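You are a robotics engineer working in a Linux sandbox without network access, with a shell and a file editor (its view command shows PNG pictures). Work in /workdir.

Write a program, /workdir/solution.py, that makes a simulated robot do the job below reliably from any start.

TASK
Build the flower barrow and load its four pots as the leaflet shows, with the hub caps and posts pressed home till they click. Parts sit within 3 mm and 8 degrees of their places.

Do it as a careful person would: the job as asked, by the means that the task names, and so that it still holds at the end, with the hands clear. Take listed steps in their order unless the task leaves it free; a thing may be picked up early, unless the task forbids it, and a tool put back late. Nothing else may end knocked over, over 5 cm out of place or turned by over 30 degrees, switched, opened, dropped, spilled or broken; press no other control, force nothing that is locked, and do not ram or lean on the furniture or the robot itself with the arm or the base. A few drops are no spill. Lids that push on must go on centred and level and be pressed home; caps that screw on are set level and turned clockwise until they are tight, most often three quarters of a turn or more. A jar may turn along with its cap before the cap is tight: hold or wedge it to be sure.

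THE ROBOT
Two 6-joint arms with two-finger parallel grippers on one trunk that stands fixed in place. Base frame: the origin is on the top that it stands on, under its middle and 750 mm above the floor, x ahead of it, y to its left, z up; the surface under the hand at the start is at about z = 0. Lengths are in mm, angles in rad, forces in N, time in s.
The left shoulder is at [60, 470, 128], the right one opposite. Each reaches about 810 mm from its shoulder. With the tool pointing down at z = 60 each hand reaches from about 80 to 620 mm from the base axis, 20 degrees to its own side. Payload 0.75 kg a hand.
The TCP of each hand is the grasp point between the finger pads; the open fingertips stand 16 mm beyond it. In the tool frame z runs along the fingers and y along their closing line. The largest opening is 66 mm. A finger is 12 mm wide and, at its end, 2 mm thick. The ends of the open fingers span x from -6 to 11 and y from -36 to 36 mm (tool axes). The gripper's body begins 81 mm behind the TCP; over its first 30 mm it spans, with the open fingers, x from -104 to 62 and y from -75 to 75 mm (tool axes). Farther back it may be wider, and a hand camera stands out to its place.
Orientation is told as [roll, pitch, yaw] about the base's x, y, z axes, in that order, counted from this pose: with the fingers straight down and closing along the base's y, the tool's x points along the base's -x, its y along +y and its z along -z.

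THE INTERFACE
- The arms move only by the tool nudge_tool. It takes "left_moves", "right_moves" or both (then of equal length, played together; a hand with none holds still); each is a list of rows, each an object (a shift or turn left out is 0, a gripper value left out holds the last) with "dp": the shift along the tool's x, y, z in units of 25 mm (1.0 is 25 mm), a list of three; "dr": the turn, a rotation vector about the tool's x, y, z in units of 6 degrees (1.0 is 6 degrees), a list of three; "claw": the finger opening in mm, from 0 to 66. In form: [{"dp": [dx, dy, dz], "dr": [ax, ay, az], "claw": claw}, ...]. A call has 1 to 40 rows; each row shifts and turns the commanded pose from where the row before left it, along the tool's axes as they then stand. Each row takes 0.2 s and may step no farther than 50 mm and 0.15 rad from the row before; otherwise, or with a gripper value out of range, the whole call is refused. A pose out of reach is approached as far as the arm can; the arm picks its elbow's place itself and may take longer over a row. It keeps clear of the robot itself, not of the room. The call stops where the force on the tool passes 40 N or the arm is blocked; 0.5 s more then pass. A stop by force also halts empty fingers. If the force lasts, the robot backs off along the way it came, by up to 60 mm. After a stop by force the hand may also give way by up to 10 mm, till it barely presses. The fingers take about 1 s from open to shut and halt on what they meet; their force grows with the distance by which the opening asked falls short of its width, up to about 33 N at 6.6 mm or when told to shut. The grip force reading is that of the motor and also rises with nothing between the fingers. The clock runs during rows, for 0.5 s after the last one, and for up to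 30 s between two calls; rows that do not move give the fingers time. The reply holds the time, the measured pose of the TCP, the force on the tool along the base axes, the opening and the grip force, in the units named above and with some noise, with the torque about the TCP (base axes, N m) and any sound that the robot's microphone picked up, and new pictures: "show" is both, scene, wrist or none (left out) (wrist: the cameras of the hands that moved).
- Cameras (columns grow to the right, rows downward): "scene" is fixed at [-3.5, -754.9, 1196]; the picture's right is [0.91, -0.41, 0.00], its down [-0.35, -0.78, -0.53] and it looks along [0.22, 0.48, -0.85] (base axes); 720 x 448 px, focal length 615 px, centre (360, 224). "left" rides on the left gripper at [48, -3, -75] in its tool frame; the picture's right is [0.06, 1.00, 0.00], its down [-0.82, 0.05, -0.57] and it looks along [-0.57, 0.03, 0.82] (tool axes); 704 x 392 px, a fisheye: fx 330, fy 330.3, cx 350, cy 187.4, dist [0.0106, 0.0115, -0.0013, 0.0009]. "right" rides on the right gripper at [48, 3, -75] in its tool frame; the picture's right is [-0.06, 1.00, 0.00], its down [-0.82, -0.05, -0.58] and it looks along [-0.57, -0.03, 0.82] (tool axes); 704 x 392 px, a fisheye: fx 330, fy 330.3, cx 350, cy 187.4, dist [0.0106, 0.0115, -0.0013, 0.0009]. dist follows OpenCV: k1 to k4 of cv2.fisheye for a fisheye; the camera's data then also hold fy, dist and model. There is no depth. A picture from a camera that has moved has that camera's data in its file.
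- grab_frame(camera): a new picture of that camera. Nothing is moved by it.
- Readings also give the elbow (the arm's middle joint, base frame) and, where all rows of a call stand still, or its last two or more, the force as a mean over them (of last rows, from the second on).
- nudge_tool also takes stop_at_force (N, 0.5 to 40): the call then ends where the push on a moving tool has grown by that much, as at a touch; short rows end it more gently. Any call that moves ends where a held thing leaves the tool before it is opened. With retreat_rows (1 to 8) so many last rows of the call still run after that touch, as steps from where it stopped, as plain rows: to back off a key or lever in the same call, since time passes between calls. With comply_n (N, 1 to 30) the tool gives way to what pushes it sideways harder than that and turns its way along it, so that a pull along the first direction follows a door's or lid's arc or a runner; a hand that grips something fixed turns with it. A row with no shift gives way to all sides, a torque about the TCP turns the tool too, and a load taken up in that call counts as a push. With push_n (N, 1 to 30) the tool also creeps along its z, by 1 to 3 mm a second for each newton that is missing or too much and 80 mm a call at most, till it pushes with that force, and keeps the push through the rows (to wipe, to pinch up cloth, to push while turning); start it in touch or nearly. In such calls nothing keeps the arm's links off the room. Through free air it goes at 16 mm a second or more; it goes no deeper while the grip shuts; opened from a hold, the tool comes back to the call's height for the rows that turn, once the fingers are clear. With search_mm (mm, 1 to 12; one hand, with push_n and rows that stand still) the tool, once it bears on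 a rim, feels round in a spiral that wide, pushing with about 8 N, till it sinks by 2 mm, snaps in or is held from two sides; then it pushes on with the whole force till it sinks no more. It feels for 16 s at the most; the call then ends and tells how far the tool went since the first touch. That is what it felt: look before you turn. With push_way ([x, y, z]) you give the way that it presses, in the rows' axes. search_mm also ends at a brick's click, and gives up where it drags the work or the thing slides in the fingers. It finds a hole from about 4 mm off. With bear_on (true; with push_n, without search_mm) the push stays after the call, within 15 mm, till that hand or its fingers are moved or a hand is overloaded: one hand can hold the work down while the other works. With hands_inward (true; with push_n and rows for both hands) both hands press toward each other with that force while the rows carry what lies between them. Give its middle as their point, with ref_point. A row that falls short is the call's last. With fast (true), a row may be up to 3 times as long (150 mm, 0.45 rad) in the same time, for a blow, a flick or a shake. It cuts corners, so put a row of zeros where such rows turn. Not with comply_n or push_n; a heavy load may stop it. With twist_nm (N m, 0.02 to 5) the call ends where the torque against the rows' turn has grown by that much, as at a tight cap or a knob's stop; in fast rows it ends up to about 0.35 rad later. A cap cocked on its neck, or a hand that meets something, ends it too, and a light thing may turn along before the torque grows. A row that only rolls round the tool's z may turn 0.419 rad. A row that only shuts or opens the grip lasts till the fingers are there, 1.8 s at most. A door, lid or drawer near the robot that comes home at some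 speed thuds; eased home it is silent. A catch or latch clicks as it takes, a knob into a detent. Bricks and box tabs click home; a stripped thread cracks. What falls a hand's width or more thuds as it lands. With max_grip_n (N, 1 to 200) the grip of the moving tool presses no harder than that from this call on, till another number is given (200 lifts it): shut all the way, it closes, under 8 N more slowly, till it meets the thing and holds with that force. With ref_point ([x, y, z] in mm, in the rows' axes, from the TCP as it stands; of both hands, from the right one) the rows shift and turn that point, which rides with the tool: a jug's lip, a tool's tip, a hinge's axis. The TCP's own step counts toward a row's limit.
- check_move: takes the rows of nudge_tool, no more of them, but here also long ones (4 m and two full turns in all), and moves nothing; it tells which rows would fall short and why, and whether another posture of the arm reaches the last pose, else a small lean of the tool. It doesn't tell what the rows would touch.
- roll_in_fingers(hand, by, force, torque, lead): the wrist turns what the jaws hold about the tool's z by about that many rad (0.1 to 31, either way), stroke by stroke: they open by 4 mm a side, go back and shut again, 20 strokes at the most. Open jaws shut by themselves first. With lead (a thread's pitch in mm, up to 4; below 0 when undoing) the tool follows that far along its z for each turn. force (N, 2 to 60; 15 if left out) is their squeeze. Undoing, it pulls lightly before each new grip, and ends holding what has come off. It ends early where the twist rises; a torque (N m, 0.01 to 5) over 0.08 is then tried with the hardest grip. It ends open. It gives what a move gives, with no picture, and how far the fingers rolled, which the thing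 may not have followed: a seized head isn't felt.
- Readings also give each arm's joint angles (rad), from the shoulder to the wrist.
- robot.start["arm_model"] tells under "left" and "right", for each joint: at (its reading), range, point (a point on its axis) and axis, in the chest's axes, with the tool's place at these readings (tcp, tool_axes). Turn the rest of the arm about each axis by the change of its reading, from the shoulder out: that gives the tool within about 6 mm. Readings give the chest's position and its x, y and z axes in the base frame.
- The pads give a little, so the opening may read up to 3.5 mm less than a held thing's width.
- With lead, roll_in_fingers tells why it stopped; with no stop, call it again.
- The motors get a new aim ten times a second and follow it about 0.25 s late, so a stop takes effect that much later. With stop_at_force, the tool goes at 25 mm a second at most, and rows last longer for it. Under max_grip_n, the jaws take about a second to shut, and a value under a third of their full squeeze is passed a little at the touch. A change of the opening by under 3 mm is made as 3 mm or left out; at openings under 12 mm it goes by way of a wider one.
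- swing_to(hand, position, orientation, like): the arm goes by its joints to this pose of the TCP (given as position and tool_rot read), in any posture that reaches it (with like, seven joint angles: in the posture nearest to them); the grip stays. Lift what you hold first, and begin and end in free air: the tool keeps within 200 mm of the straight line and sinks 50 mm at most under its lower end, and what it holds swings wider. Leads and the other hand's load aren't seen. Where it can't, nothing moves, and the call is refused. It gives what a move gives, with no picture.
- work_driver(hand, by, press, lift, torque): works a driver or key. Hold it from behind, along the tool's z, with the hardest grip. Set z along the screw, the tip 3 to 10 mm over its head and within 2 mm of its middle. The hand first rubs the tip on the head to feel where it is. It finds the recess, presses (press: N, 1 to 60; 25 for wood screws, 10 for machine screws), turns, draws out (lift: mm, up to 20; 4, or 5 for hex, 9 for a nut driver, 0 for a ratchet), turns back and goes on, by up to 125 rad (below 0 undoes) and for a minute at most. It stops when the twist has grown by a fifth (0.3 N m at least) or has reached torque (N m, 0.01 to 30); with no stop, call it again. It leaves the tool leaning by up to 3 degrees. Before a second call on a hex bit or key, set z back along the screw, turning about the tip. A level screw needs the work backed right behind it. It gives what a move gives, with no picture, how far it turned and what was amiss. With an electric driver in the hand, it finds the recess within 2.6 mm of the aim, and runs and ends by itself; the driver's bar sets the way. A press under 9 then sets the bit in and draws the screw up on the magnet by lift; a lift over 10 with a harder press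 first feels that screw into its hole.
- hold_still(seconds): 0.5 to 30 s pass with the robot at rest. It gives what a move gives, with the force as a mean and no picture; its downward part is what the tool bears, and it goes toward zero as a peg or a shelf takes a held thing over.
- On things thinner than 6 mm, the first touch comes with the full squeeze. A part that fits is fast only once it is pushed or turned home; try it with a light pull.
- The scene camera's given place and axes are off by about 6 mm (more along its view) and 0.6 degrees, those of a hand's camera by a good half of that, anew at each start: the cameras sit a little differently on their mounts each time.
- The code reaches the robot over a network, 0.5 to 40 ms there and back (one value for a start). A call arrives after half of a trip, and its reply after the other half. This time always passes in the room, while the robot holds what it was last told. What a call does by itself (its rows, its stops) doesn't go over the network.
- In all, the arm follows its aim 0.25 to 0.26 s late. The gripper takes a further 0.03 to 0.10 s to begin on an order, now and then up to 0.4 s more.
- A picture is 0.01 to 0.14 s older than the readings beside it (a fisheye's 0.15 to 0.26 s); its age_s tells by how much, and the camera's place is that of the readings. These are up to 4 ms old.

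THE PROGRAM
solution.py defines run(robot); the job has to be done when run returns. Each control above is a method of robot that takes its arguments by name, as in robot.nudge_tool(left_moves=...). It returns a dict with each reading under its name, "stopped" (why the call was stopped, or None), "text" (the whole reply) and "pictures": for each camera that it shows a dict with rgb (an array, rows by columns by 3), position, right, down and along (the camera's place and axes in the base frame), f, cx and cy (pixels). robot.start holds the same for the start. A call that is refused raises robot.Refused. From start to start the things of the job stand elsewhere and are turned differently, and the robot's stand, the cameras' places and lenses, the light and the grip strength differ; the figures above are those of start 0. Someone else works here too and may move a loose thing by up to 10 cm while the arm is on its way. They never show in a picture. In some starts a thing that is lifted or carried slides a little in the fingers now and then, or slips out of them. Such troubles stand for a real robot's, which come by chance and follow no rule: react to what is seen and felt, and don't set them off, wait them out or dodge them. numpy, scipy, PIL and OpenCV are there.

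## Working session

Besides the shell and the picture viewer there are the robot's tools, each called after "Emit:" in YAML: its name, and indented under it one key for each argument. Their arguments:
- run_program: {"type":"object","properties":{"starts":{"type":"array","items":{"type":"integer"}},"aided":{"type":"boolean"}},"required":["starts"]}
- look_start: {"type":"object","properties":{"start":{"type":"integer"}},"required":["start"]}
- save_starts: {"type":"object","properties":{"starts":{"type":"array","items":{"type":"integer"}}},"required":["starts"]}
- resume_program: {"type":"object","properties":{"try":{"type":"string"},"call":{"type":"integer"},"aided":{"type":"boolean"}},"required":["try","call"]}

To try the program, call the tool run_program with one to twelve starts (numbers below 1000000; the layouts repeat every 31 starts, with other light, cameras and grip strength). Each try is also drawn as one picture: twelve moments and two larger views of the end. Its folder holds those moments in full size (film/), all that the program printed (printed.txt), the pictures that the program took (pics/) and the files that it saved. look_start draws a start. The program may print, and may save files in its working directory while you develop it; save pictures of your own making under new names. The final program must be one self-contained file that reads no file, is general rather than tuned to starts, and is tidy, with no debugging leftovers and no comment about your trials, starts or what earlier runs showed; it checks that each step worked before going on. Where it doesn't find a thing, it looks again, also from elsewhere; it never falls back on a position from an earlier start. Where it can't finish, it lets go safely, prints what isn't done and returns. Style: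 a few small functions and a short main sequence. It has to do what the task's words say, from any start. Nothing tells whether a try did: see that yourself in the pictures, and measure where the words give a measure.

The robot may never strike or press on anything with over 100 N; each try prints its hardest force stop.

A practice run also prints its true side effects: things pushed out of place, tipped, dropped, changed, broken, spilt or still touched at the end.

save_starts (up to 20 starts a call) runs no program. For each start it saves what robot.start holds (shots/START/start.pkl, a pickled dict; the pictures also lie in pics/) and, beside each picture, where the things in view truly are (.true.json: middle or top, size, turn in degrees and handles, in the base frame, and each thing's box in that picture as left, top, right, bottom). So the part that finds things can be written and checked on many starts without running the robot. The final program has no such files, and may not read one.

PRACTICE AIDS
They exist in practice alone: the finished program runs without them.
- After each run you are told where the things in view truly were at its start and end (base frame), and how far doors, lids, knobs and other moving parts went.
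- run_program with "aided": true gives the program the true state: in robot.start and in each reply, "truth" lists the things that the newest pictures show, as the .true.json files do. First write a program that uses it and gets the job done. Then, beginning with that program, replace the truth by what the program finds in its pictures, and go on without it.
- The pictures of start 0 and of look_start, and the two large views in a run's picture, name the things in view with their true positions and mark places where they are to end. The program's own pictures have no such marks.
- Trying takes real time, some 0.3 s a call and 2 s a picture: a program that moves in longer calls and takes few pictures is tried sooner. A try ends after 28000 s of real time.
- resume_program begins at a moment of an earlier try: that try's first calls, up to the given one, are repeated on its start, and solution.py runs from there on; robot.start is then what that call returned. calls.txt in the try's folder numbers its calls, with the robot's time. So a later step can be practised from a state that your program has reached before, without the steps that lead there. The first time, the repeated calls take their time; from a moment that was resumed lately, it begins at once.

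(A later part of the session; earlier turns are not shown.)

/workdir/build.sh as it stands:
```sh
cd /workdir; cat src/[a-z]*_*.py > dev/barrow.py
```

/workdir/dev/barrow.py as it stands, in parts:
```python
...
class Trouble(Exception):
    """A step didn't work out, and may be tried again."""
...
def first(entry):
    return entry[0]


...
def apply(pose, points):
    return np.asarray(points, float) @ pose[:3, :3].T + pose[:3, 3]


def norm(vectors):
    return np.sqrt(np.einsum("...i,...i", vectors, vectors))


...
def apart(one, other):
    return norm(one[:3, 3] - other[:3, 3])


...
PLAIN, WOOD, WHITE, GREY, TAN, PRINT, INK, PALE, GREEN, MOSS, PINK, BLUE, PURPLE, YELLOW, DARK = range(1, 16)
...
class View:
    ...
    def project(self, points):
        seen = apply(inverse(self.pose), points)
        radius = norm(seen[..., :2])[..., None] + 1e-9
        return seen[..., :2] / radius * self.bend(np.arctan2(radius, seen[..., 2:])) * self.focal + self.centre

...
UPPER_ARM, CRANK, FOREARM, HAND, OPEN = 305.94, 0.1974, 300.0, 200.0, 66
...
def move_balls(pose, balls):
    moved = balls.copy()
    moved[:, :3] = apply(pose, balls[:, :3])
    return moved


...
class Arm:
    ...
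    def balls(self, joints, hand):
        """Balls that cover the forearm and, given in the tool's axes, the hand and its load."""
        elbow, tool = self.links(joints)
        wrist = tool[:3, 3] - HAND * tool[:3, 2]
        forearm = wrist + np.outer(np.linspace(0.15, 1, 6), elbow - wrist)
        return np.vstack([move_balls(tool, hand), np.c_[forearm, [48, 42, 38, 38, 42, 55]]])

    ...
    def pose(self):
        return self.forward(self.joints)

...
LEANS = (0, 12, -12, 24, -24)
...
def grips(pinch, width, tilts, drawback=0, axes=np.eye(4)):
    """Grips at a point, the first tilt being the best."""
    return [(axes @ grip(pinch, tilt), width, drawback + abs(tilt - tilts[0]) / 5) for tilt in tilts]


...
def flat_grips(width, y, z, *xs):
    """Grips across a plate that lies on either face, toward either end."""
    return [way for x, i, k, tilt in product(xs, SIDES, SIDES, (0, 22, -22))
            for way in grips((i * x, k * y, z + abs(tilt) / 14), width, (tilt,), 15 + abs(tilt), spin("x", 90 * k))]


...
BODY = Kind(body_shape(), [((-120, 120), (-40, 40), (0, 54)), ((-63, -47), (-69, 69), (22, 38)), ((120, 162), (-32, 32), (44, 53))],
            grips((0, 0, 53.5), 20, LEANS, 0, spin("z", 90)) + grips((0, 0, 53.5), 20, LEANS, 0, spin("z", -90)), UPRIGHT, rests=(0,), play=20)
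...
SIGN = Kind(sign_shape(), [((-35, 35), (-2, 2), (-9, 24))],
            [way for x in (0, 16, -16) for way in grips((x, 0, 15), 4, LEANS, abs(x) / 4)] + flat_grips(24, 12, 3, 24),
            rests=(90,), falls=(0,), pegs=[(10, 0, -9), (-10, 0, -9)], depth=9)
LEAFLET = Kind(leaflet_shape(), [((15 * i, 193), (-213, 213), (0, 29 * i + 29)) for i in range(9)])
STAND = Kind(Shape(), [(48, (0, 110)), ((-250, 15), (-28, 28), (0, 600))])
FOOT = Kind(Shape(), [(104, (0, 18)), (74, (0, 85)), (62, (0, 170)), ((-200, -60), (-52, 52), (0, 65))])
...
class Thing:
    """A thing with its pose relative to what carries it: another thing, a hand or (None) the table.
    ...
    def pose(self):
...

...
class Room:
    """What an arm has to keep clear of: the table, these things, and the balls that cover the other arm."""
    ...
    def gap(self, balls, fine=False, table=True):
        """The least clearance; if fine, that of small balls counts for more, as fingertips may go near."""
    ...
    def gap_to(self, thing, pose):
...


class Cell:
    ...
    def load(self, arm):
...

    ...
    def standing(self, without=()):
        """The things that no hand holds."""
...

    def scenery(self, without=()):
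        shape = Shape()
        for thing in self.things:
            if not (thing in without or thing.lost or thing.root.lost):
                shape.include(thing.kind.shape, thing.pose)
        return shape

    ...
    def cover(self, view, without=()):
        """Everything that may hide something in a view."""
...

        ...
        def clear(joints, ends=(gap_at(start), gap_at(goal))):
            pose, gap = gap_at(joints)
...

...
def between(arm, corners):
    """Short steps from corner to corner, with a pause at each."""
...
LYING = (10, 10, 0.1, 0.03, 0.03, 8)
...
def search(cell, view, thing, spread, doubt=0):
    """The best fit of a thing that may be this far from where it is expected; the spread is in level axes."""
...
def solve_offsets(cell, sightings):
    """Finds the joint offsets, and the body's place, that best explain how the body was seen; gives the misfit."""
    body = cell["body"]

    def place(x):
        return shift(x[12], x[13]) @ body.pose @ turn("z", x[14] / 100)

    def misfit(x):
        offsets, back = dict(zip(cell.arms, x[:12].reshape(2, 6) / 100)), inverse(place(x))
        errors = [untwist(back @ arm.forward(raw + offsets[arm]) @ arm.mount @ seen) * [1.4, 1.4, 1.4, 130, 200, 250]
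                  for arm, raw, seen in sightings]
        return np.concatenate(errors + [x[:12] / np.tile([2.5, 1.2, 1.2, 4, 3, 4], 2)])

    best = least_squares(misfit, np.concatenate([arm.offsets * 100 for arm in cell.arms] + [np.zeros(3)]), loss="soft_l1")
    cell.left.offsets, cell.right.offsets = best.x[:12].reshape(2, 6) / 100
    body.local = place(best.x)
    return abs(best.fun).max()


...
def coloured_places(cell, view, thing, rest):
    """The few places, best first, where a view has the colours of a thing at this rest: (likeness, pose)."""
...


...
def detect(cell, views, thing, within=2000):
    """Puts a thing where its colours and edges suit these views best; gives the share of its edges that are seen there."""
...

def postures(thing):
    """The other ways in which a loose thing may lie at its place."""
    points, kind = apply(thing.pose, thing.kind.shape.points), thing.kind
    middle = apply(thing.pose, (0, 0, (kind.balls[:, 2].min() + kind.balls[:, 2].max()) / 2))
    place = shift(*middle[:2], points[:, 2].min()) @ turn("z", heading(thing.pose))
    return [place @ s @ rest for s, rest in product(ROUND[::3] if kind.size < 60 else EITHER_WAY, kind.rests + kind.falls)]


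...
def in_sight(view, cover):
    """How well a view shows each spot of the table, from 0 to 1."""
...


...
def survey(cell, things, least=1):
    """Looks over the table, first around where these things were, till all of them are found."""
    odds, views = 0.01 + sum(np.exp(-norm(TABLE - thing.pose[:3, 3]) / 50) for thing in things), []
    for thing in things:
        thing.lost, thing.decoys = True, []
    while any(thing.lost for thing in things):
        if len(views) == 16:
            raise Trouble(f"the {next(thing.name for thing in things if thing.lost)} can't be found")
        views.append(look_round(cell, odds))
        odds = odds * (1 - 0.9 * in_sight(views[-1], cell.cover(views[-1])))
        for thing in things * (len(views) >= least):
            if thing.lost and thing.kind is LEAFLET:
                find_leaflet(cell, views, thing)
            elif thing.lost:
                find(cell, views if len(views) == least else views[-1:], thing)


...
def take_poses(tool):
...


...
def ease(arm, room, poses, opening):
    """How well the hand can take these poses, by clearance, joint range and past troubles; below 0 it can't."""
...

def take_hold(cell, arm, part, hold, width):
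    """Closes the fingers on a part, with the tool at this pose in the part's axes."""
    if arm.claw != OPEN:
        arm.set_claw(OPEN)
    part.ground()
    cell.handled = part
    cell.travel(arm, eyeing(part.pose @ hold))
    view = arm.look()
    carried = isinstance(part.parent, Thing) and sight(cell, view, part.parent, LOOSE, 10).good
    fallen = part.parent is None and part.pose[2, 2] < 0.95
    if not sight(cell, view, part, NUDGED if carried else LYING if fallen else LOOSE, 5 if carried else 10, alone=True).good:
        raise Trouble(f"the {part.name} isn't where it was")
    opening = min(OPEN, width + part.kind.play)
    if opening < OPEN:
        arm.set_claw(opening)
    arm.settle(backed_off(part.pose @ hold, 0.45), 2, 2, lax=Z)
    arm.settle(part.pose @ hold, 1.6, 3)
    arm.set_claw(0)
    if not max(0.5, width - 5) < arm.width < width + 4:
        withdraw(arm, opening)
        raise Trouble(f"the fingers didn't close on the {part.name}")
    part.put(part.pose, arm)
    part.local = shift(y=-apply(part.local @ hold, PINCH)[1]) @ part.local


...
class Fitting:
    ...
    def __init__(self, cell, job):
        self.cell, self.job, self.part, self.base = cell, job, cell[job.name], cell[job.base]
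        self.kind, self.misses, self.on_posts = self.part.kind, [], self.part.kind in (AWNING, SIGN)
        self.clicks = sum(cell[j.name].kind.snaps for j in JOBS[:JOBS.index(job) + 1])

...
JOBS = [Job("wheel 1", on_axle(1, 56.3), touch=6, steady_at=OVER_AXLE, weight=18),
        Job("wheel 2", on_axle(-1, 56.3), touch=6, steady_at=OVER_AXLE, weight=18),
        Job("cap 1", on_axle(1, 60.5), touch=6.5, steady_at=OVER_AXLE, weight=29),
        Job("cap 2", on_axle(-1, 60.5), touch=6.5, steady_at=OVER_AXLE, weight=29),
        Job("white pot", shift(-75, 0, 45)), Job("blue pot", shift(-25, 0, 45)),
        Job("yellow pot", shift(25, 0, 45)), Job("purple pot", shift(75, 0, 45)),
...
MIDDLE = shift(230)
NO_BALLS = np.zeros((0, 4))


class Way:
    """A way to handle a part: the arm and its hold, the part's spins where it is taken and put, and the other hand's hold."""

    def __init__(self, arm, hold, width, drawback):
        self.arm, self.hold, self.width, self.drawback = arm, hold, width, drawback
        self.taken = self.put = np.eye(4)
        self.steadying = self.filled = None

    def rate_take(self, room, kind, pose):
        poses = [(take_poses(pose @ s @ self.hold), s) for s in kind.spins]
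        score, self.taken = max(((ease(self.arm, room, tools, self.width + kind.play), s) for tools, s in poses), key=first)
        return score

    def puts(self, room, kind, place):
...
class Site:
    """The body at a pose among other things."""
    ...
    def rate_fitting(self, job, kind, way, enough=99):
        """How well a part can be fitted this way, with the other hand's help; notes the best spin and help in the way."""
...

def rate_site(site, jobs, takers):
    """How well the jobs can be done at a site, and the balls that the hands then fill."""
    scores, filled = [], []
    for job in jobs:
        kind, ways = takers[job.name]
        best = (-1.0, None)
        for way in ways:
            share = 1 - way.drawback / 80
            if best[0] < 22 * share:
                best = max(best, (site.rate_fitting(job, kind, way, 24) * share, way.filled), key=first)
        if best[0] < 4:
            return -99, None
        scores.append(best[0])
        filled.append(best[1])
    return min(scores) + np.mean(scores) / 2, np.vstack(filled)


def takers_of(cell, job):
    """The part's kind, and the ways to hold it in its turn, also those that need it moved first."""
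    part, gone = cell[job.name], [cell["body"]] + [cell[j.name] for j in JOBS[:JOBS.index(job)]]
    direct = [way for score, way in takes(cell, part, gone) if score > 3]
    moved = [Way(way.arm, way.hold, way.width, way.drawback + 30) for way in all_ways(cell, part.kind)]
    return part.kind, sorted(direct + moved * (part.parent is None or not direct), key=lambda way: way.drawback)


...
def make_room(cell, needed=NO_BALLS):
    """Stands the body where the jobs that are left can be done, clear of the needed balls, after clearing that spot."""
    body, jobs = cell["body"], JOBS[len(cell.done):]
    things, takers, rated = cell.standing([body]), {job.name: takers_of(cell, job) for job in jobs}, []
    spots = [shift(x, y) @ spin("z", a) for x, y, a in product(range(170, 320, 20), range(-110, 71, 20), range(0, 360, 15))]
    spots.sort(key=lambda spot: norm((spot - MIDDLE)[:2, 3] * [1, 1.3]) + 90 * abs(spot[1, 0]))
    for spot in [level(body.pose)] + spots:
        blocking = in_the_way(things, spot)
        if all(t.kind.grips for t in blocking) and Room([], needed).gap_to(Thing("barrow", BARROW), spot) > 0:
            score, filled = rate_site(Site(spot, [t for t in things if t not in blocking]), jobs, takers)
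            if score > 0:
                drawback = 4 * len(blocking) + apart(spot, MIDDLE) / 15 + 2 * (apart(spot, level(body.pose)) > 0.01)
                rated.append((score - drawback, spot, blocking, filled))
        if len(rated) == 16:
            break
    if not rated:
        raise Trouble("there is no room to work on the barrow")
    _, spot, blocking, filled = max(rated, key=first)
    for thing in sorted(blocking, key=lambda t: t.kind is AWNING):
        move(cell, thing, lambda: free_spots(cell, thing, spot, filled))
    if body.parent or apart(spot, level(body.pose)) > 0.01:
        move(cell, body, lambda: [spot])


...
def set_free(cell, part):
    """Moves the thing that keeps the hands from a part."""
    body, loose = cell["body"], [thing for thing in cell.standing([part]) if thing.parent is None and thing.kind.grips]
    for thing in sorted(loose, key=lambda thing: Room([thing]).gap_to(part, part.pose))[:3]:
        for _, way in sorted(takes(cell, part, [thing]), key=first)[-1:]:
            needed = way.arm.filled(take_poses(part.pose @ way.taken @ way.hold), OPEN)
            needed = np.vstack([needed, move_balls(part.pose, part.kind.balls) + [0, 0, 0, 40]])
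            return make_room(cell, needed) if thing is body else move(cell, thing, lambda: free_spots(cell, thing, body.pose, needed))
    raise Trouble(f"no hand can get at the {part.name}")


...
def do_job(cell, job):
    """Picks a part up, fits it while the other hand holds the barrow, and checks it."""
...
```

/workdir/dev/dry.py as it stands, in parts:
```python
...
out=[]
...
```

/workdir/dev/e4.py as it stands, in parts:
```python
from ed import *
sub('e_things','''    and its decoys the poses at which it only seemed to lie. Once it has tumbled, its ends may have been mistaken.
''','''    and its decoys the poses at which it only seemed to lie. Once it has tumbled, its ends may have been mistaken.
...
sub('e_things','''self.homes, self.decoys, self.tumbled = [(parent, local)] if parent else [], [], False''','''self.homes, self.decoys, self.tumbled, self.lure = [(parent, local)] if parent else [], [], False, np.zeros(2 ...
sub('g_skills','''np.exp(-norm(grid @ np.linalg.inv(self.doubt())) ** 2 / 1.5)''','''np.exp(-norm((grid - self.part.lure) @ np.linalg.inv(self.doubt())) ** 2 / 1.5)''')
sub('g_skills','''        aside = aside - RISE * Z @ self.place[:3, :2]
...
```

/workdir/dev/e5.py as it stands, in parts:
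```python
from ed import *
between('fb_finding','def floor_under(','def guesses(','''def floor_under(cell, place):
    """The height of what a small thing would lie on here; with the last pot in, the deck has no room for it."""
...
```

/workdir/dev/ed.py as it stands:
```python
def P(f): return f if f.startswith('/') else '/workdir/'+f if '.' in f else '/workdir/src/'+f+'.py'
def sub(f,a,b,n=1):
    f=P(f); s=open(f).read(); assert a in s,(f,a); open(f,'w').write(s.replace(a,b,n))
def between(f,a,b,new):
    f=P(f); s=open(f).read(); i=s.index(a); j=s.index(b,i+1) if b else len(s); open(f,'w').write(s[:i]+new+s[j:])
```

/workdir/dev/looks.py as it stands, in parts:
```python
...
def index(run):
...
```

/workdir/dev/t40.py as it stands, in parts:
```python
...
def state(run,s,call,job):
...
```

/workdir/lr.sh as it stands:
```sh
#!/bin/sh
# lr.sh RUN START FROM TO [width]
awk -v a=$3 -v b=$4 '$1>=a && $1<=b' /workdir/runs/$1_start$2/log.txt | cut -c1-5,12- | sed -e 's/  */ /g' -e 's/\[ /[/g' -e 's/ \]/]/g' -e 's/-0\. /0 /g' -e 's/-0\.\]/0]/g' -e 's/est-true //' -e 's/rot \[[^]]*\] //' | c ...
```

```bash
cd /workdir/dev; cat > e2.py <<'E'
from ed import *
sub('h_plans','''        self.steadying = self.filled = None

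    def rate_take(self, room, kind, pose):
        poses = [(take_poses(pose @ s @ self.hold), s) for s in kind.spins]
        score, self.taken = max(((ease(self.arm, room, tools, self.width + kind.play), s) for tools, s in poses), key=first)
        return score
''','''        self.taking = self.steadying = self.filled = None

    def rate_take(self, room, kind, pose):
        """How well a part at this pose can be taken; notes the best spin and the tool's poses for it."""
        ways = [(s, take_poses(pose @ s @ self.hold)) for s in kind.spins]
        score, self.taken, self.taking = max(((ease(self.arm, room, way[1], self.width + kind.play), *way) for way in ways), key=first)
        return score
''')
between('h_plans','def rate_site','def takers_of','''def rate_site(cell, site, takers):
    """How well the jobs can be done at a site, and the balls that the hands then fill; the barrow mustn't grow in their way."""
    scores, filled = [], []
    for job, ways in takers.items():
        part, best = cell[job.name], (-1.0, None)
        built = Room([Thing("body", BODY, site.pose)] + [Thing(j.name, cell[j.name].kind, site.pose @ j.on_body) for j in earlier(job)])
        for way in ways:
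            share = 1 - way.drawback / 80
            if best[0] < 22 * share and not (part.parent and way.taking and built.gap(way.arm.filled(way.taking, OPEN), table=False) < 8):
                best = max(best, (site.rate_fitting(job, part.kind, way, 24) * share, way.filled), key=first)
        if best[0] < 4:
            return -99, None
        scores.append(best[0])
        filled.append(best[1])
    return min(scores) + np.mean(scores) / 2, np.vstack(filled)


''')
sub('h_plans','''    """The part's kind, and the ways to hold it in its turn, also those that need it moved first."""
    part, gone = cell[job.name], [cell["body"]] + [cell[j.name] for j in JOBS[:JOBS.index(job)]]
''','''    """The ways to hold a part in its turn, also those that need it moved first."""
    part, gone = cell[job.name], [cell["body"]] + [cell[j.name] for j in earlier(job)]
''')
sub('h_plans','return part.kind, sorted(direct + moved','return sorted(direct + moved')
sub('h_plans','''    body, jobs = cell["body"], JOBS[len(cell.done):]
    things, takers, rated = cell.standing([body]), {job.name: takers_of(cell, job) for job in jobs}, []
''','''    body, takers = cell["body"], {job: takers_of(cell, job) for job in JOBS[len(cell.done):]}
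    things, rated = cell.standing([body]), []
''')
sub('h_plans','rate_site(Site(spot, [t for t in things if t not in blocking]), jobs, takers)','rate_site(cell, Site(spot, [t for t in things if t not in blocking]), takers)')
sub('h_plans','''            needed = way.arm.filled(take_poses(part.pose @ way.taken @ way.hold), OPEN)
            needed = np.vstack([needed, move_balls(part.pose, part.kind.balls) + [0, 0, 0, 40]])
''','''            needed = np.vstack([way.arm.filled(way.taking, OPEN), move_balls(part.pose, part.kind.balls) + [0, 0, 0, 40]])
''')
sub('h_plans','''NO_BALLS = np.zeros((0, 4))

''','''NO_BALLS = np.zeros((0, 4))


def earlier(job):
    return JOBS[:JOBS.index(job)]

''')
sub('g_skills','for j in JOBS[:JOBS.index(job) + 1])','for j in earlier(job) + [job])')
sub('h_plans','''    body, loose = cell["body"], [thing for thing in cell.standing([part]) if thing.parent is None and thing.kind.grips]
    for thing in sorted(loose, key''','''    body = cell["body"]
    for thing in sorted(cell.loose([part]), key''')
sub('e_things','''    def scenery(self, without=()):''','''    def loose(self, without=()):
        """The things that lie on the table and can be picked up."""
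        return [t for t in self.standing(without) if t.parent is None and t.kind.grips]

    def scenery(self, without=()):''')
sub('e_things','''for way in grips((x, 0, 15), 4, LEANS, abs(x) / 4)] + flat_grips(24, 12, 3, 24),''','''for way in grips((x, 0, 15), 4, LEANS, abs(x) / 4)] + flat_grips(24, 12, 3, 24)
            + grips((-24, 0, 15), 4, (42,), 40) + grips((24, 0, 15), 4, (-42,), 40),''')
sub('fb_finding','''def postures(thing):''','''def note_moves(cell, view, near):
    """Corrects the places of the loose things near a pose that a view plainly shows elsewhere; gives these things."""
    moved = []
    for thing in cell.loose([cell["body"], cell.handled]):
        last = thing.local
        if not thing.lost and apart(last, near) < 170 + thing.kind.size / 2 and not search(cell, view, thing, LYING).good:
            if detect(cell, [view], thing, 115) > 0.65 and thing.parent is None:
                moved.append(thing)
            else:
                thing.parent, thing.local = None, last
    return moved


def postures(thing):''')
sub('fb_finding','''        odds = odds * (1 - 0.9 * in_sight(views[-1], cell.cover(views[-1])))
''','''        odds = odds * (1 - 0.9 * in_sight(views[-1], cell.cover(views[-1])))
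        if cell.ready:
            note_moves(cell, views[-1], cell.handled.pose)
''')
sub('g_skills','''    opening = min(OPEN, width + part.kind.play)
''','''    opening = min(OPEN, width + part.kind.play)
    for thing in note_moves(cell, view, part.pose):
        if ease(arm, Room([thing]), take_poses(part.pose @ hold), opening) < 0:
            raise Trouble(f"the {thing.name} is in the way")
''')
E
python e2.py; sh ../build.sh; cat > t49.py <<'E'
import looks,barrow as B,numpy as np,sys,wrap,time,re
from barrow import *
np.set_printoptions(precision=1,suppress=True,linewidth=200)
N=0;T=0
for run in sys.argv[1:]:
  for s,n,job,stack in looks.index(run):
    what='take' if 'take_hold' in stack else 'survey' if 'survey' in stack and 'find' not in stack and job else None
    if not what or s=='219' and n>56: continue
    cell,arm,view,d=looks.load(run,s,n,job); cell.ready=True
    tip=apply(arm.pose,(0,0,60))
    if what=='take': cell.handled=min([t for t in cell.things if t.kind.grips],key=lambda t:norm(apply(t.pose,t.kind.balls[:,:3].mean(0))-tip))
    else: cell.handled=cell[job]
    before={t:t.pose for t in cell.things}
    t0=time.time(); m=note_moves(cell,view,cell.handled.pose); T+=time.time()-t0; N+=1
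    for t in m: print(run,s,n,job,what,'handled',cell.handled.name,'moved',t.name,before[t][:3,3],t.pose[:3,3],wrap.cmp(t),flush=True)
print(N,T/N)
E
(timeout 500 python t49.py 029 > /tmp/a.txt 2>&1 & timeout 500 python t49.py 027 > /tmp/b.txt 2>&1; wait); tail -26 /tmp/a.txt | cut -c1-200; tail -26 /tmp/b.txt | cut -c1-200
```

```text
029 219 47 cap 1 take handled cap 1 moved purple pot [ 181.7 -304.6   -1.9] [ 120.2 -328.7   -0. ]  [est-true [-0.8 -0.7 -0. ] yaw 3.1 tilt 0.0/0]
029 221 67 blue pot take handled blue pot moved yellow pot [ 441.1 -341.6    0.2] [ 438.5 -335.7   -0. ]  [est-true [-7.5 -1.7 -0. ] yaw 53.6 tilt 0.0/0]
247 0.17924803085172708
027 128 65 cap 2 take handled wheel 2 moved white pot [ 91.1 -89.1  -1.1] [ 89.5 -88.7   0. ]  [est-true [-5.5  1.3  0. ] yaw 26.3 tilt 0.0/0]
027 129 34 None take handled cap 1 moved white pot [ 220.8 -246.4   -0.3] [ 244.3 -214.8   11.5]  [est-true [15.2 11.4 -5.3] yaw -83.7 tilt 71.0/0]
386 0.12616687982193547
```

```bash
cd /workdir/dev; cat > t50.py <<'E'
import looks,barrow as B,numpy as np,sys,wrap,time,re
from barrow import *
np.set_printoptions(precision=1,suppress=True,linewidth=200)
for run,s,n,job,name in [('029',219,47,'cap 1','purple pot'),('029',221,67,'blue pot','yellow pot'),('027',128,65,'cap 2','white pot'),('027',129,34,None,'white pot')]+[('029',219,n,'cap 1','purple pot') for n in (48,49,50,51,55,58,59,60,61)]:
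    cell,arm,view,d=looks.load(run,s,n,job); cell.ready=True; t=cell[name]
    f=search(cell,view,t,LYING); q=detect(cell,[view],t,115); g=search(cell,view,t,LYING)
    print(s,n,'old',round(f.quality,2),f.count,f.hidden,'new',round(q,2),g.count,round(g.balance),wrap.cmp(t), apart(view.pose,t.pose).round())
E
python t50.py 2>&1 | tail -14 | cut -c1-170
```

```text
219 47 old 0.0 0 False new 0.83 81 32  [est-true [-0.8 -0.7 -0. ] yaw 3.1 tilt 0.0/0] 180.0
221 67 old 0.2 7 False new 0.81 29 11  [est-true [-7.5 -1.7 -0. ] yaw 53.6 tilt 0.0/0] 186.0
128 65 old 0.8 12 True new 1.0 16 8  [est-true [-5.5  1.3  0. ] yaw 26.3 tilt 0.0/0] 225.0
129 34 old 0 0 True new 0.71 11 3  [est-true [15.2 11.4 -5.3] yaw -83.7 tilt 71.0/0] 250.0
219 48 old 0.06 4 False new 0 4 -29  [est-true [61.5 28.4  4.1] yaw -35.4 tilt 0.4/72] 464.0
219 49 old 0.09 5 False new 0 5 -24  [est-true [61.5 28.4  4.1] yaw -35.4 tilt 0.4/72] 425.0
219 50 old 0.17 6 False new 0 6 -12  [est-true [61.5 28.4  4.1] yaw -35.4 tilt 0.4/72] 186.0
219 51 old 0 0 True new 0 0 0  [est-true [61.5 28.4  4.1] yaw -35.4 tilt 0.4/72] 128.0
219 55 old 0.06 4 False new 0 4 -31  [est-true [61.5 28.4  4.1] yaw -35.4 tilt 0.4/72] 441.0
219 58 old 0.18 12 False new 0.93 69 32  [est-true [-1.  -2.6  0.7] yaw -8.1 tilt 71.0/72] 396.0
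219 59 old 0.1 6 False new 0.86 64 27  [est-true [-1.2 -2.9  0.7] yaw -8.3 tilt 71.0/72] 476.0
219 60 old 0 0 True new 0 0 0  [est-true [61.5 28.4  4.1] yaw -35.4 tilt 0.4/72] 754.0
219 61 old 0 0 True new 0 0 0  [est-true [61.5 28.4  4.1] yaw -35.4 tilt 0.4/72] 479.0
```

```bash
cd /workdir/dev; cat > t51.py <<'E'
import looks,barrow as B,numpy as np,sys,wrap,time,re,cv2
from barrow import *
np.set_printoptions(precision=2,suppress=True,linewidth=200)
for n in 48,49,50,55:
    cell,arm,view,d=looks.load('029',219,n,'cap 1'); cell.ready=True; t=cell['purple pot']
    fixtures = Room([t for t in cell.things if t.kind in (LEAFLET, FOOT, STAND)])
    for rest in t.kind.rests:
        print(n,[(round(sc,2),(p@rest)[:3,3].round(),round(fixtures.gap_to(t,p@rest))) for sc,p in coloured_places(cell,view,t,rest)])
    px=view.project(np.array([120,-333,25.])).astype(int); print(view.rgb[px[1],px[0]],view.tints[PURPLE][px[1]-3:px[1]+4:3,px[0]-3:px[0]+4:3].ravel())
E
python t51.py 2>&1 | tail -14 | sed 's/np.float..//g; s/array//g' | cut -c1-200; sed -n 1,45p ../src/c_vision.py
```

```text
48 [((0.14), ([ 163., -375.,    0.]), 15), ((0.13), ([ 155., -378.,    0.]), 7), ((0.12), ([ 155., -380.,    0.]), 6)]
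48 [((0.37), ([ 115., -199.,   12.]), 99), ((0.32), ([ 127., -201.,   12.]), 99), ((0.32), ([ 114., -352.,   12.]), -7)]
[124.  86. 129.] [251 252 251 251 252 251 251 251 252]
49 [((0.26), ([305.,  57.,   0.]), 99), ((0.26), ([300.,  62.,   0.]), 99), ((0.25), ([305.,  58.,   0.]), 99)]
49 [((0.34), ([ 217., -520.,   12.]), 47), ((0.32), ([ 131., -197.,   12.]), 99), ((0.31), ([ 134., -210.,   12.]), 99)]
[148. 102. 154.] [252 252 252 252 252 252 253 253 253]
50 [((0.29), ([ 239., -529.,    0.]), 64), ((0.28), ([ 238., -525.,    0.]), 61), ((0.28), ([ 239., -527.,    0.]), 62)]
50 [((0.36), ([ 103., -224.,   12.]), 99), ((0.36), ([ 125., -193.,   12.]), 99), ((0.36), ([  97., -220.,   12.]), 99)]
[111.  74. 114.] [252 252 252 252 252 252 252 252 252]
55 [((0.22), ([ 234., -520.,    0.]), 56), ((0.2), ([ 144., -311.,    0.]), 54), ((0.19), ([ 239., -523.,    0.]), 61)]
55 [((0.45), ([ 138., -335.,   12.]), 41), ((0.41), ([ 144., -339.,   12.]), 36), ((0.37), ([ 141., -331.,   12.]), 44)]
[62. 51. 37.] [ 0  0 37  0  0  0  0  0  0]
# ---------------------------------------------------------------- pictures

HUES = {WOOD: (0, 0, 0.045), WHITE: (-0.07, 0.12, 0.05), GREY: (-0.15, 0.3, 0.06), TAN: (0.14, -0.2, 0.07),
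        GREEN: (-0.52, 0, 0.14), MOSS: (-0.38, -0.45, 0.12), PINK: (0.65, 0.33, 0.18), BLUE: (-0.41, 0.54, 0.13),
        PURPLE: (0.2, 0.6, 0.14), YELLOW: (0.16, -0.85, 0.17)}


def sigmoid(x):
    return 1 / (1 + np.exp(-np.clip(x, -30, 30)))


def sample(image, pixels):
    pixels = pixels.astype(np.float32)
    return cv2.remap(image, pixels[..., 0], pixels[..., 1], cv2.INTER_LINEAR, borderMode=cv2.BORDER_REPLICATE)


def tints_of(rgb):
    """How much (0 to 255) each pixel is of each colour; the table's own hue tells the cast of the light."""
    r, g, b = cv2.split(cv2.GaussianBlur(rgb, (0, 0), 0.7))
    red, blue, odds = np.log((r + 6) / (g + 6)), np.log((b + 6) / (g + 6)), {}
    dark, bright, glare = sigmoid((68 - np.maximum(np.maximum(r, g), b)) / 7), sigmoid((r - 248) / 2), sigmoid((g - 248) / 2)
    lit, cast = np.column_stack([hue[dark + bright < 0.1][::7] for hue in (red, blue)]), np.array([0.16, -0.27])
    for width in (0.06, 0.04, 0.03):
        weights = np.exp(-0.5 * (norm(lit - cast) / width) ** 2)
        cast = (weights @ lit + 30 * cast) / (weights.sum() + 30)
    red, blue = red - float(cast[0]), blue - float(cast[1])
    for colour, (its_red, its_blue, width) in HUES.items():
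        far = (np.minimum(np.maximum(red, its_red), red + 0.35 * bright) - its_red) ** 2 + (blue - its_blue) ** 2
        odds[colour] = np.exp(-np.minimum(far / (2 * width ** 2), 30)) * (1 - (glare if colour in (WOOD, WHITE, TAN, PINK) else bright))
        odds[colour] += glare * (colour in (WOOD, WHITE))
    total = sum(odds.values()) + 1e-3
    tints = {colour: odds[colour] / total * (1 - dark * (colour < GREEN)) for colour in odds}
    pale = tints[WOOD] + tints[WHITE]
    tints |= {DARK: dark, PALE: pale, PRINT: tints[WHITE], INK: 1 - pale}
    return {colour: cv2.convertScaleAbs(tint, alpha=255) for colour, tint in tints.items()}


class View:
    """A hand camera's picture, taken from a pose, with the shape of the hands that block its sight."""

    def __init__(self, picture, pose, hands):
        self.rgb, self.pose, self.hands = picture["rgb"].astype(np.float32), pose, hands
        self.focal = np.array([picture["f"], picture["fy"]])
        self.centre, self.lens = np.array([picture["cx"], picture["cy"]]), picture["dist"]
        self.tints = tints_of(self.rgb)
```

```bash
cd /workdir/dev; cat > e3.py <<'E'
from ed import *
sub('fb_finding','''            if detect(cell, [view], thing, 115) > 0.65 and thing.parent is None:''','''            if detect(cell, [view], thing, 115) > 0.65 and thing.parent is None and search(cell, view, thing, LYING).balance > 15:''')
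E
python e3.py; sh ../build.sh; cat > t41.py <<'E'
import dry,sys,time,numpy as np,barrow as B,t40
c,job=t40.state(sys.argv[1],int(sys.argv[2]),int(sys.argv[3]),sys.argv[4])
for k in range(4):
    t=time.time(); dry.out.clear()
    try: B.do_job(c,job); print('ok',dry.out,time.time()-t); break
    except B.Trouble as e: print(e,dry.out,c['body'].pose[:3,3],time.time()-t)
E
timeout 200 python t41.py 029 212 630 sign 2>&1 | tail -5 | cut -c1-300; cat dry.py | head -70
```

```text
                  ~~~~~~~~^^^^^^^^^^^^^^^^^^^^
  File "/workdir/dev/barrow.py", line 1080, in imagined
    lens.pose = tool @ arm.mount
    ^^^^^^^^^
AttributeError: 'NoneType' object has no attribute 'pose' and no __dict__ for setting new attributes
import os; os.environ['OMP_NUM_THREADS']='1'; os.environ['OPENBLAS_NUM_THREADS']='1'
import sys,time,pickle,numpy as np,traceback
import barrow as B, world, pk
class R: pass
def follow(s,path,**k):
    s.raw=path[-1].copy(); s.calls+=1; s.rows+=len(path)
def set_claw(s,w,**k): s.claw=w; s.width=w or s.expect
B.Arm.follow=follow; B.Arm.set_claw=set_claw; B.Arm.look=lambda s:s.view; B.Arm.calls=0; B.Arm.rows=0; B.Arm.expect=0; B.Arm.relax=lambda s:None
B.Arm.push=lambda *a,**k:None
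class F: good=True; quality=1; hidden=False
for n in ('sight','sight_load'): setattr(B,n,lambda *a,**k:F)
class G:
    good=True
    def __init__(s,cell,view,t,*a): s.pose=t.pose
B.search=G; B.sight_rail=lambda *a:True
B.Fitting.clicked=True
def peck(s):
    for out in (11,7.5,4.5,-s.kind.depth): s.arm.slide(s.tool(s.kind.depth+out))
    return True
B.Fitting.peck=peck
_p=B.take_hold
def pick(cell,arm,part,hold,width):
    arm.expect=width; out.append(arm.name[0].upper()+':'+part.name.replace(' ','')); _p(cell,arm,part,hold,width); arm.expect=0
B.take_hold=pick
_s=B.set_down
def sd(cell,arm,t,spot): out.append('->(%d,%d,%d)'%(*spot[:2,3],np.degrees(B.heading(spot)))); _s(cell,arm,t,spot)
B.set_down=sd
_st=B.touch
def st(cell,arm,hold): p=B.apply(hold,B.PINCH); out.append('[%d,%d/%d]'%(round(p[0]),round(p[1]),round(np.degrees(np.arccos(-hold[2,2]))))); _st(cell,arm,hold)
_fit=B.Fitting.let_go
def lg(s):
    if s.job.steady_at:
        w=lambda a:B.apply(a.pose,(0,0,-200))[1]; out.append('[dy %d]'%(w(s.cell.left)-w(s.cell.right)))
    _fit(s)
B.Fitting.let_go=lg
B.touch=st; B.Arm.press=lambda *a:None
def setup(s):
    r=R(); r.start=pickle.load(open(f'/workdir/shots/{s}/start.pkl','rb')); cell=B.Cell(r); world.populate(cell,s)
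    for a in cell.arms: a.view=B.View(r.start['pictures'][a.name],np.eye(4),B.Shape()); cell.park(a)
    return cell
out=[]
def short(out): return ' '.join(o for i,o in enumerate(out) if o[0]=='-' or o[0]=='[' and o[1:3]!='10' or (i+1<len(out) and out[i+1][0]=='-') or o[0]=='L' and o[2:5] not in('whe','rai','pos','sig') or o[0]=='R' and o[2:5] in('whe','rai','pos','sig') or i==len(out)-1)
if __name__=='__main__':
  for s in ([int(a) for a in sys.argv[1:]] or range(31)):
    out=[]; t=time.time(); t1=0
    try:
        cell=setup(s); B.make_room(cell); B.match_caps(cell); t1=time.time()-t
        for j in B.JOBS: B.do_job(cell,j)
        B.press_posts(cell)
        res='OK'
    except B.Trouble as e: res='FAIL '+str(e)+' @'+'>'.join(f.name for f in traceback.extract_tb(e.__traceback__)[1:])
    print(s,'%.0f/%.0fs'%(t1,time.time()-t),res,short(out),flush=True)
```

```bash
cd /workdir/dev; cat sol_dev.py; grep -n "def guarded" -A48 wrap.py | cut -c1-200; (timeout 560 python dry.py $(seq 0 15) > /tmp/dry_a.txt 2>&1 &) ; (timeout 560 python dry.py $(seq 16 30) > /tmp/dry_b.txt 2>&1 &)
```

```text
import sys; sys.path.insert(0,'/workdir/dev')
import wrap, barrow as B
def run(robot): wrap.guarded(robot, lambda r: wrap.build_on(B.Cell(r)), 3000, 1400)
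206:def guarded(robot,f,sec=3000,limit=2500):
207-    watchdog(sec); install(limit)
208-    try: f(Proxy(robot)); res='END'
209-    except BaseException as e: res='EXC '+repr(e)[:200]; log(traceback.format_exc())
210-    print(res,'| jobs',len(S.done),'failed',S.failed,'calls',S.calls,'looks',S.n,'t %.0f real %.0f cpu %.0f'%(S.t,time.time()-S.t0,time.process_time()))
211-    print('pecks',''.join(S.pecks)); print('drops',S.drops); print('troubles',[t for t in S.troubles if 'DROPPED' not in t and 'was stopped: DR' not in t][:10])
```

```bash
cd /workdir/dev; sed -n 150,205p wrap.py | cut -c1-220; ls *.py | grep -v "^t[0-9]" | tr '\n' ' '
```

```text
    def offs(s):
        if S.fitting and S.fitting.part.parent is s: log('   offsets',*S.fitting.offsets(),'mateF',force(s.mate))
    _press=B.Arm.press
    def press(s,steps,*a):
        s.goal=steps[-1]
        try: _press(s,steps,*a)
        finally: s.goal=None
        offs(s)
    B.Arm.press=press; S.fitting=None
    _push=B.Arm.push
    def push(s,way,f,*a,**k):
        p=s.pose
        try: _push(s,way,f,*a,**k)
        finally: log('PUSH',s.name[0],f,'moved',B.apply(s.pose,B.PINCH)-B.apply(p,B.PINCH),'rot',six(B.inverse(p)@s.pose)[3:],'F',force(s)); offs(s)
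    B.Arm.push=push
    _relax=B.Arm.relax
    def relax(s):
        p=s.pose; _relax(s); log('relax',s.name[0],'moved',B.apply(s.pose,B.PINCH)-B.apply(p,B.PINCH),'F',force(s),'REFUSED' if s.aim is s.told else '')
    B.Arm.relax=relax
    def after(n):
        def g(r,s,*a):
            S.fitting=s; log('->',n,r,'offsets',*s.offsets(),*(['lure',s.part.lure] if n=='peck' and s.kind is B.CAP else []))
            if n=='peck': S.pecks.append(s.part.name[0].upper() if r else s.part.name[0])
        return g
    for n in ('peck','push_home','look','witness','approach','home','back_out','watch'): trace(n,after(n),B.Fitting)
    for n in TRACED: trace(n)
    trace('find',lambda r,cell,views,t:log('->','LOST' if t.lost else 'found',t.pose[:3,3],cmp(t)))
    trace('calibrate_mount',lambda r,arm:log('mount',six(B.inverse(B.Arm(arm.robot,arm.name,[]).mount)@arm.mount)))
    trace('solve_offsets',lambda r,cell,*a:log('misfit %.1f'%r,cell.left.offsets*1000,cell.right.offsets*1000,cmp(cell['body'])))
    trace('do_job',lambda r,cell,j:S.done.append(j.name)); _job=B.do_job
    def job(cell,j,*a):
        pickle.dump(dict(cell=dumpcell(),call=S.calls),open('state_%d.pkl'%S.calls,'wb'))
        log('=== JOB',j.name,'real %.0fs cpu %.0fs'%(time.time()-S.t0,time.process_time())); return _job(cell,j,*a)
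    B.do_job=job
    _cell=B.Cell.__init__
    def cell(s,r): _cell(s,r); S.cell=s
    B.Cell.__init__=cell
TRACED='press_posts set_free calibrate_joints take_hold withdraw make_room make_way carry set_down touch press_till_click survey recover hand_over look_at shed'.split()
FORCE_PRESS=False
def build_on(cell,first=0):
    """dev main: goes on after a job that fails"""
    if not first:
        B.get_ready(cell); B.persist(cell,lambda:B.make_room(cell)); B.match_caps(cell)
    for job in B.JOBS[first:]:
        try: B.persist(cell,lambda:B.do_job(cell,job))
        except Exception as e:
            S.failed.append(job.name); log('GIVE UP',job.name)
            if not isinstance(e,B.Trouble): log(traceback.format_exc()); print('BUG',repr(e)[:150])
            if len(S.failed)>2: return
            B.draw_back(cell); B.empty_hands(cell); B.recover(cell)
        cell.done.append(job)
        if job.name=='sign' and FORCE_PRESS and not S.failed and len(cell.clicks)>=4 and int(S.t)%4==0: log('FORCED'); cell.clicks.clear(); B.press_posts(cell); cell.clicks[:]=['x']*4
        B.persist(cell,lambda:B.press_posts(cell))
        if len(cell.clicks)!=B.Fitting(cell,job).clicks: print('CLICKS',job.name,len(cell.clicks))
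        cell.clicks[:]=['x']*B.Fitting(cell,job).clicks
        for a in cell.arms: a.shunned.clear()
barrow.py barrow_029.py barrow_v1.py bars.py base.py col.py d1.py d2.py d3.py det.py det2.py dry.py dry2.py e1.py e2.py e24.py e3.py e4.py e40.py e41.py e42.py e43.py e44.py e45.py e46.py e47.py e48.py e5.py e6.py e7.py ed.py k.py leaf.py leaf2.py leaf3.py looks.py moves.py one.py pecks.py pk.py plot.py prof.py qs.py refit.py res.py shapes.py sol_dev.py sol_drop2.py st.py tint.py tr.py vis.py world.py wrap.py 
```

```bash
cd /workdir; ./lr.sh 029 216 161 345 170 | grep -E "peck|sight_load|search body|TROUBLE|take_hold|touch|approach|push_home" | grep -v -E "^ *[0-9]+ peck *$" | cut -c1-135 | head -64; grep -h pecks runs/029_start*/printed.txt
```

```text
 161 take_hold left cap 1 [0 -9.2 16.] 18
 173 touch right [-47.5 2.5 69.5]
 176 search body q 0.92 n 265 moved [0.3 -1.1 0.4 -0.1 -0.6 -0.2] [[-0.4 1.1 0.5] yaw -0.2 tilt 0.4/0]
 180 approach
 182 sight_load cap 1 q 0.78 n 50 moved [0. -0.3 1. -0.6 -0.3 -0.1] [[-0.6 1.6 0.7] yaw 0.2 tilt 90.6/90]
 182 search body q 0.80 n 264 moved [-0.8 2.6 0.8 -0.5 0.1 -0.4] [[-0.3 1.7 0.8] yaw -0.6 tilt 0.5/0]
 182 -> approach None offsets [1.3 -34.6 16.2]
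 186 sight_load cap 1 q 0.81 n 55 moved [0 0.2 -0.2 0.6 0. -0.2] [[-0.1 0.7 1.1] yaw 1.2 tilt 90.5/90]
 186 search body q 0.81 n 97 moved [2.4 -1.1 -0.4 -0.1 -0.1 -0.4] [[1.7 -0.1 0.3] yaw -1.0 tilt 0.6/0]
 195 sight_load cap 1 q 0.79 n 54 moved [0 -0.3 0.7 -2.1 0 0] [[0.5 0.8 1.3] yaw 5.7 tilt 92.0/92]
 195 search body q 0.90 n 44 moved [1.7 -0.2 0.3 0.1 0 -0.6] [[3.1 -2. 0.7] yaw -0.6 tilt 0.5/0]
 197 -> peck False offsets [-2.9 9.2 15.9] lure [0 -0.2]
 201 sight_load cap 1 q 0.88 n 59 moved [0 0.1 -0.1 0.1 0.1 0.3] [[-0.4 1. 1.3] yaw 1.2 tilt 90.3/90]
 201 search body q 0.92 n 58 moved [0.3 -0.6 -0.3 0 0. -0.2] [[2.3 -2.7 0.4] yaw -0.8 tilt 0.5/0]
 209 sight_load cap 1 q 0.80 n 53 moved [0 -0.4 0.3 -2.7 0.6 0.2] [[0.1 1.1 0.9] yaw 8.3 tilt 92.9/93]
 209 search body q 0.89 n 49 moved [-0.2 0.3 -0.1 0. 0 -0.2] [[2.1 -2.4 0.4] yaw -1.0 tilt 0.5/0]
 211 -> peck False offsets [-1.7 2.4 14.2] lure [0 -0.4]
 215 sight_load cap 1 q 0.84 n 57 moved [0 0. -0.1 0 0.1 0.] [[-0.7 1.4 1.1] yaw 2.1 tilt 90.7/91]
 215 search body q 0.90 n 46 moved [0.3 0.1 0.2 0. 0 0] [[2.4 -2.4 0.5] yaw -1.0 tilt 0.5/0]
 223 sight_load cap 1 q 0.88 n 60 moved [0. -0.5 0.4 -3.6 -0.1 -0.1] [[-0.6 1. 0.9] yaw 11.1 tilt 93.7/94]
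 223 search body q 0.88 n 44 moved [-0.3 0.2 -0.1 0. 0. -0.2] [[2.1 -2.2 0.4] yaw -1.3 tilt 0.5/0]
 225 -> peck False offsets [2.2 0.2 14.2] lure [0 -0.7]
 229 sight_load cap 1 q 0.87 n 59 moved [0 0 0. 0. 0.1 0.] [[-0.1 1.3 1.4] yaw 2.6 tilt 90.6/91]
 229 search body q 0.79 n 44 moved [-0.2 0.4 0.1 0 0. 0.1] [[2.1 -1.7 0.5] yaw -1.2 tilt 0.5/0]
 235 sight_load cap 1 q 0.85 n 58 moved [0 0. 0.1 0.4 0.1 0.] [[-0.6 1.3 1.8] yaw 0.5 tilt 89.7/90]
 235 search body q 0.79 n 49 moved [0.2 -0.3 -0.1 0. 0. -0.1] [[2.2 -2.1 0.4] yaw -1.3 tilt 0.5/0]
 237 -> peck False offsets [0.1 -2.2 13.8] lure [0 -0.6]
 237 approach
 239 sight_load cap 1 q 0.84 n 58 moved [0.1 -0.1 0.3 -0.1 -0.2 -0.1] [[-0.7 1.9 0.9] yaw 0.6 tilt 90.0/90]
 239 search body q 0.74 n 204 moved [-3.3 2. 1.1 -0.6 0.2 0.5] [[-0.2 1.1 1.] yaw -0.9 tilt 0.7/0]
 239 -> approach None offsets [3.8 -32.4 16.]
 243 sight_load cap 1 q 0.86 n 59 moved [0 0.1 -0.2 0.1 0 0] [[-0.5 1.2 1.5] yaw 2.3 tilt 90.6/91]
 243 search body q 0.88 n 43 moved [1.9 -0.6 0.4 0. 0 -0.2] [[1.4 -0.2 1.4] yaw -1.1 tilt 0.6/0]
 249 sight_load cap 1 q 0.90 n 61 moved [0 0. 0.1 0.2 0.1 0.1] [[-0.2 1. 1.5] yaw 1.5 tilt 90.0/90]
 249 search body q 0.87 n 48 moved [0.4 -0.7 -0.6 0.1 0 -0.4] [[1.5 -1.2 0.8] yaw -0.5 tilt 0.6/0]
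 251 -> peck False offsets [1.1 -0.6 13.6] lure [-0.1 -0.6]
 255 sight_load cap 1 q 0.94 n 64 moved [0. 0. -0.1 0. 0.1 -0.1] [[0.1 0.4 1.1] yaw 2.7 tilt 90.7/91]
 255 search body q 0.88 n 46 moved [0.3 0. 0.1 0 0. 0] [[1.8 -1.3 0.9] yaw -0.6 tilt 0.6/0]
 260 sight_load cap 1 q 0.86 n 59 moved [0. -0.1 0.3 -0.2 -0.1 -0.1] [[-0.5 1. 0.9] yaw 2.1 tilt 90.4/91]
 260 search body q 0.90 n 47 moved [0.4 -0.2 -0.3 0. 0. -0.2] [[2.1 -1.6 0.6] yaw -0.7 tilt 0.5/0]
 262 -> peck False offsets [-0.4 1.3 15.2] lure [-0.1 -0.7]
 266 sight_load cap 1 q 0.96 n 65 moved [0 0. -0.1 0.1 0.1 0.] [[-0.1 0.9 1.3] yaw 2.0 tilt 90.5/91]
 266 search body q 0.82 n 46 moved [0.4 -0.1 0 0. 0 -0.1] [[2.4 -2. 0.6] yaw -0.8 tilt 0.5/0]
 271 sight_load cap 1 q 0.88 n 61 moved [0 0 0.3 0.4 0. 0.] [[-0.5 1.7 1.7] yaw 0.0 tilt 89.6/90]
 271 search body q 0.84 n 46 moved [0.1 -0.1 0. 0. 0 -0.1] [[2.5 -1.1 0.6] yaw -1.0 tilt 0.5/0]
 273 -> peck False offsets [0.5 -0.5 13.9] lure [-0.1 -0.7]
 277 sight_load cap 1 q 0.87 n 60 moved [0 0. -0.1 0 0.1 0.] [[-0.4 1.2 0.9] yaw 2.8 tilt 90.5/91]
 277 search body q 0.84 n 47 moved [-0.4 0. -0.1 0. 0. -0.3] [[2.1 -2.1 0.5] yaw -1.2 tilt 0.5/0]
 284 sight_load cap 1 q 0.87 n 60 moved [0. 0 0.1 0.1 0 -0.1] [[-0.7 1.5 1.4] yaw 2.5 tilt 90.5/91]
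 284 search body q 0.80 n 44 moved [0.1 -0.4 0.2 0 0. -0.1] [[2.1 -1.5 0.6] yaw -1.3 tilt 0.5/0]
 286 -> peck False offsets [2.8 -2.3 14.] lure [-0.1 -0.7]
 288 TROUBLE the cap 1 didn't go in
 297 sight_load cap 1 q 0.84 n 58 moved [0.1 0.2 -0.4 0.4 -0.1 0] [[-1.8 1.3 0.9] yaw -67.1 tilt 42.1/43]
 299 search body q 0.85 n 433 moved [-2.4 1.8 0. 0 0 1.3] [[0.6 1.5 0.6] yaw 0.1 tilt 0.5/0]
 302 sight_load cap 1 q 0.84 n 58 moved [0 0. -0.1 0.3 0.2 -0.1] [[-0.3 0.6 1.] yaw 2.5 tilt 90.0/91]
 307 take_hold left cap 1 [0 -6.8 20.8] 18
 318 touch right [-52.5 2.5 69.5]
 320 search body q 0.86 n 247 moved [-0.1 0. -0.2 -0.2 -0.2 0.] [[0.5 1.7 0.6] yaw 0.1 tilt 0.6/0]
 324 approach
 326 sight_load cap 1 q 0.79 n 50 moved [-0.2 -0.2 -0.2 -0.7 0.4 0.2] [[-0.7 0.3 -0.5] yaw -0.2 tilt 90.6/90]
 326 search body q 0.94 n 167 moved [-1.3 0.3 0.6 -0.4 0.3 -0.5] [[-0.7 1. 0.5] yaw -0.4 tilt 0.5/0]
 326 -> approach None offsets [0.5 -31.3 18.2]
 330 sight_load cap 1 q 0.81 n 52 moved [0. 0. 0 0 -0.1 -0.1] [[-1.1 0.3 -0.8] yaw -2.2 tilt 90.4/90]
 330 search body q 0.70 n 35 moved [0.2 0.7 0.4 0 0 -0.1] [[-0.3 0.6 0.8] yaw 0.5 tilt 0.5/0]
pecks WWCCWBYPRRPPAS
pecks WWCCWBYPRRPPAS
pecks WWCCWBYPRRPPA
pecks WWCCWBYPRRPpPaAS
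pecks WWCcCWBYPRRPPAS
pecks WWCcCWBYPRRPPAS
pecks WWccccccccCCWBYPRPPaAS
pecks WWCCWBYPRRPPAS
pecks WwWCCWBYPRRPPAS
pecks WW
pecks WWCCWBYPRRPPaAS
pecks WWCCWBYPRRPpPAS
```

```bash
cd /workdir; grep -h -B3 -E "TROUBLE" runs/029_start215/log.txt runs/029_start214/log.txt runs/029_start220/log.txt | sed 's/  */ /g' | cut -c1-260 | head -40
```

```text
 203 498.3 move r 4 to [319. -24. 50.4] err [-21.4 19.4 19.1] rot [-0.3 1.9 -2.1] F [ 0.3 0.9 -1.2] w 24.2 
 204 499.0 !! None right hand out of reach, approached as far as the arm can: row 1 (row 1: the arm would meet the other arm; short by 4.0 mm and 0.0 rad)
 204 499.0 move r 4 to [303.8 -15.9 105.4] err [-20. 22. -24.3] rot [ 0.1 1.1 -1.6] F [ 2.6 -3.9 -6.5] w 23.9 
 204 499.0 TROUBLE the right arm was short of its goal
--
 213 524.1 detect cap 1 q 0.51 [325. -70. 14.6] on [est-true [2.1 0.9 1.1] yaw -10.1 tilt 133.0/0]
 213 524.1 look_at cap 1
 214 529.6 move r 16 to [270.1 -21.7 109.9] err [-6.8 8.5 30.1] rot [-3.2 0.7 1.4] F [-1.4 -4.4 -2.1] w 66.0 
 214 529.6 TROUBLE the right arm has met something
--
 565 1223.9 move r 14 to [ 441.6 -435.2 75.8] err [ 0.6 -5.5 1. ] rot [-0.1 -0. 0.9] F [-0.4 -0.4 1.4] w 66.0 
 566 1224.9 LOOK #120 right
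 566 1224.9 search awning q 0.16 n 84 moved [ 0.4 -10.9 0.5 -0. 0. -0.6] [est-true [-57.8 -0.7 0.7] yaw -0.7 tilt 0.2/0]
 566 1224.9 TROUBLE the awning isn't where it was
--
 87 275.4 move r 2 to [404.7 183.4 52. ] err [-0.5 0.3 0.6] rot [-0.1 0.3 -0. ] F [-4.7 -8.5 0.1] w 22.4 
 88 276.8 claw r 0 -> 7.0 F [-1.6 -1.5 1.3]
 89 278.3 move r 4 to [404.2 184. 66.7] err [-0.4 -0.2 -4.7] rot [-0.1 0.2 -0.1] F [1.6 3.3 0.6] w 7.0 
 89 278.3 TROUBLE the right arm can't go straight to its goal
--
 95 267.2 move l 11 to [253.2 112.9 118.5] err [-0.6 1.7 -0.6] rot [0.4 0. 0.1] F [-1.4 3.4 -0.1] w 66.0 
 96 268.1 LOOK #32 left
 96 268.1 search body q 0.22 n 112 moved [-0.8 3.2 -0.2 -0.8 0.1 1. ] [est-true [ 1.2 10.3 -0.2] yaw 1.3 tilt 0.8/0]
 96 268.1 TROUBLE the body isn't where it was
--
 231 584.1 move r 21 to [ 258.7 -304.9 51.2] err [1.2 1.3 1.5] rot [ 0.3 -0.1 -0.3] F [0.6 0.2 2.3] w 66.0 
 232 585.0 LOOK #58 right
 232 585.0 search cap 1 q 0.00 n 0 moved [ 0. 0. 0. -0. 0. -0.] [est-true [23.2 80.4 -0.1] yaw -15.3 tilt 0.1/0]
 232 585.0 TROUBLE the cap 1 isn't where it was
```

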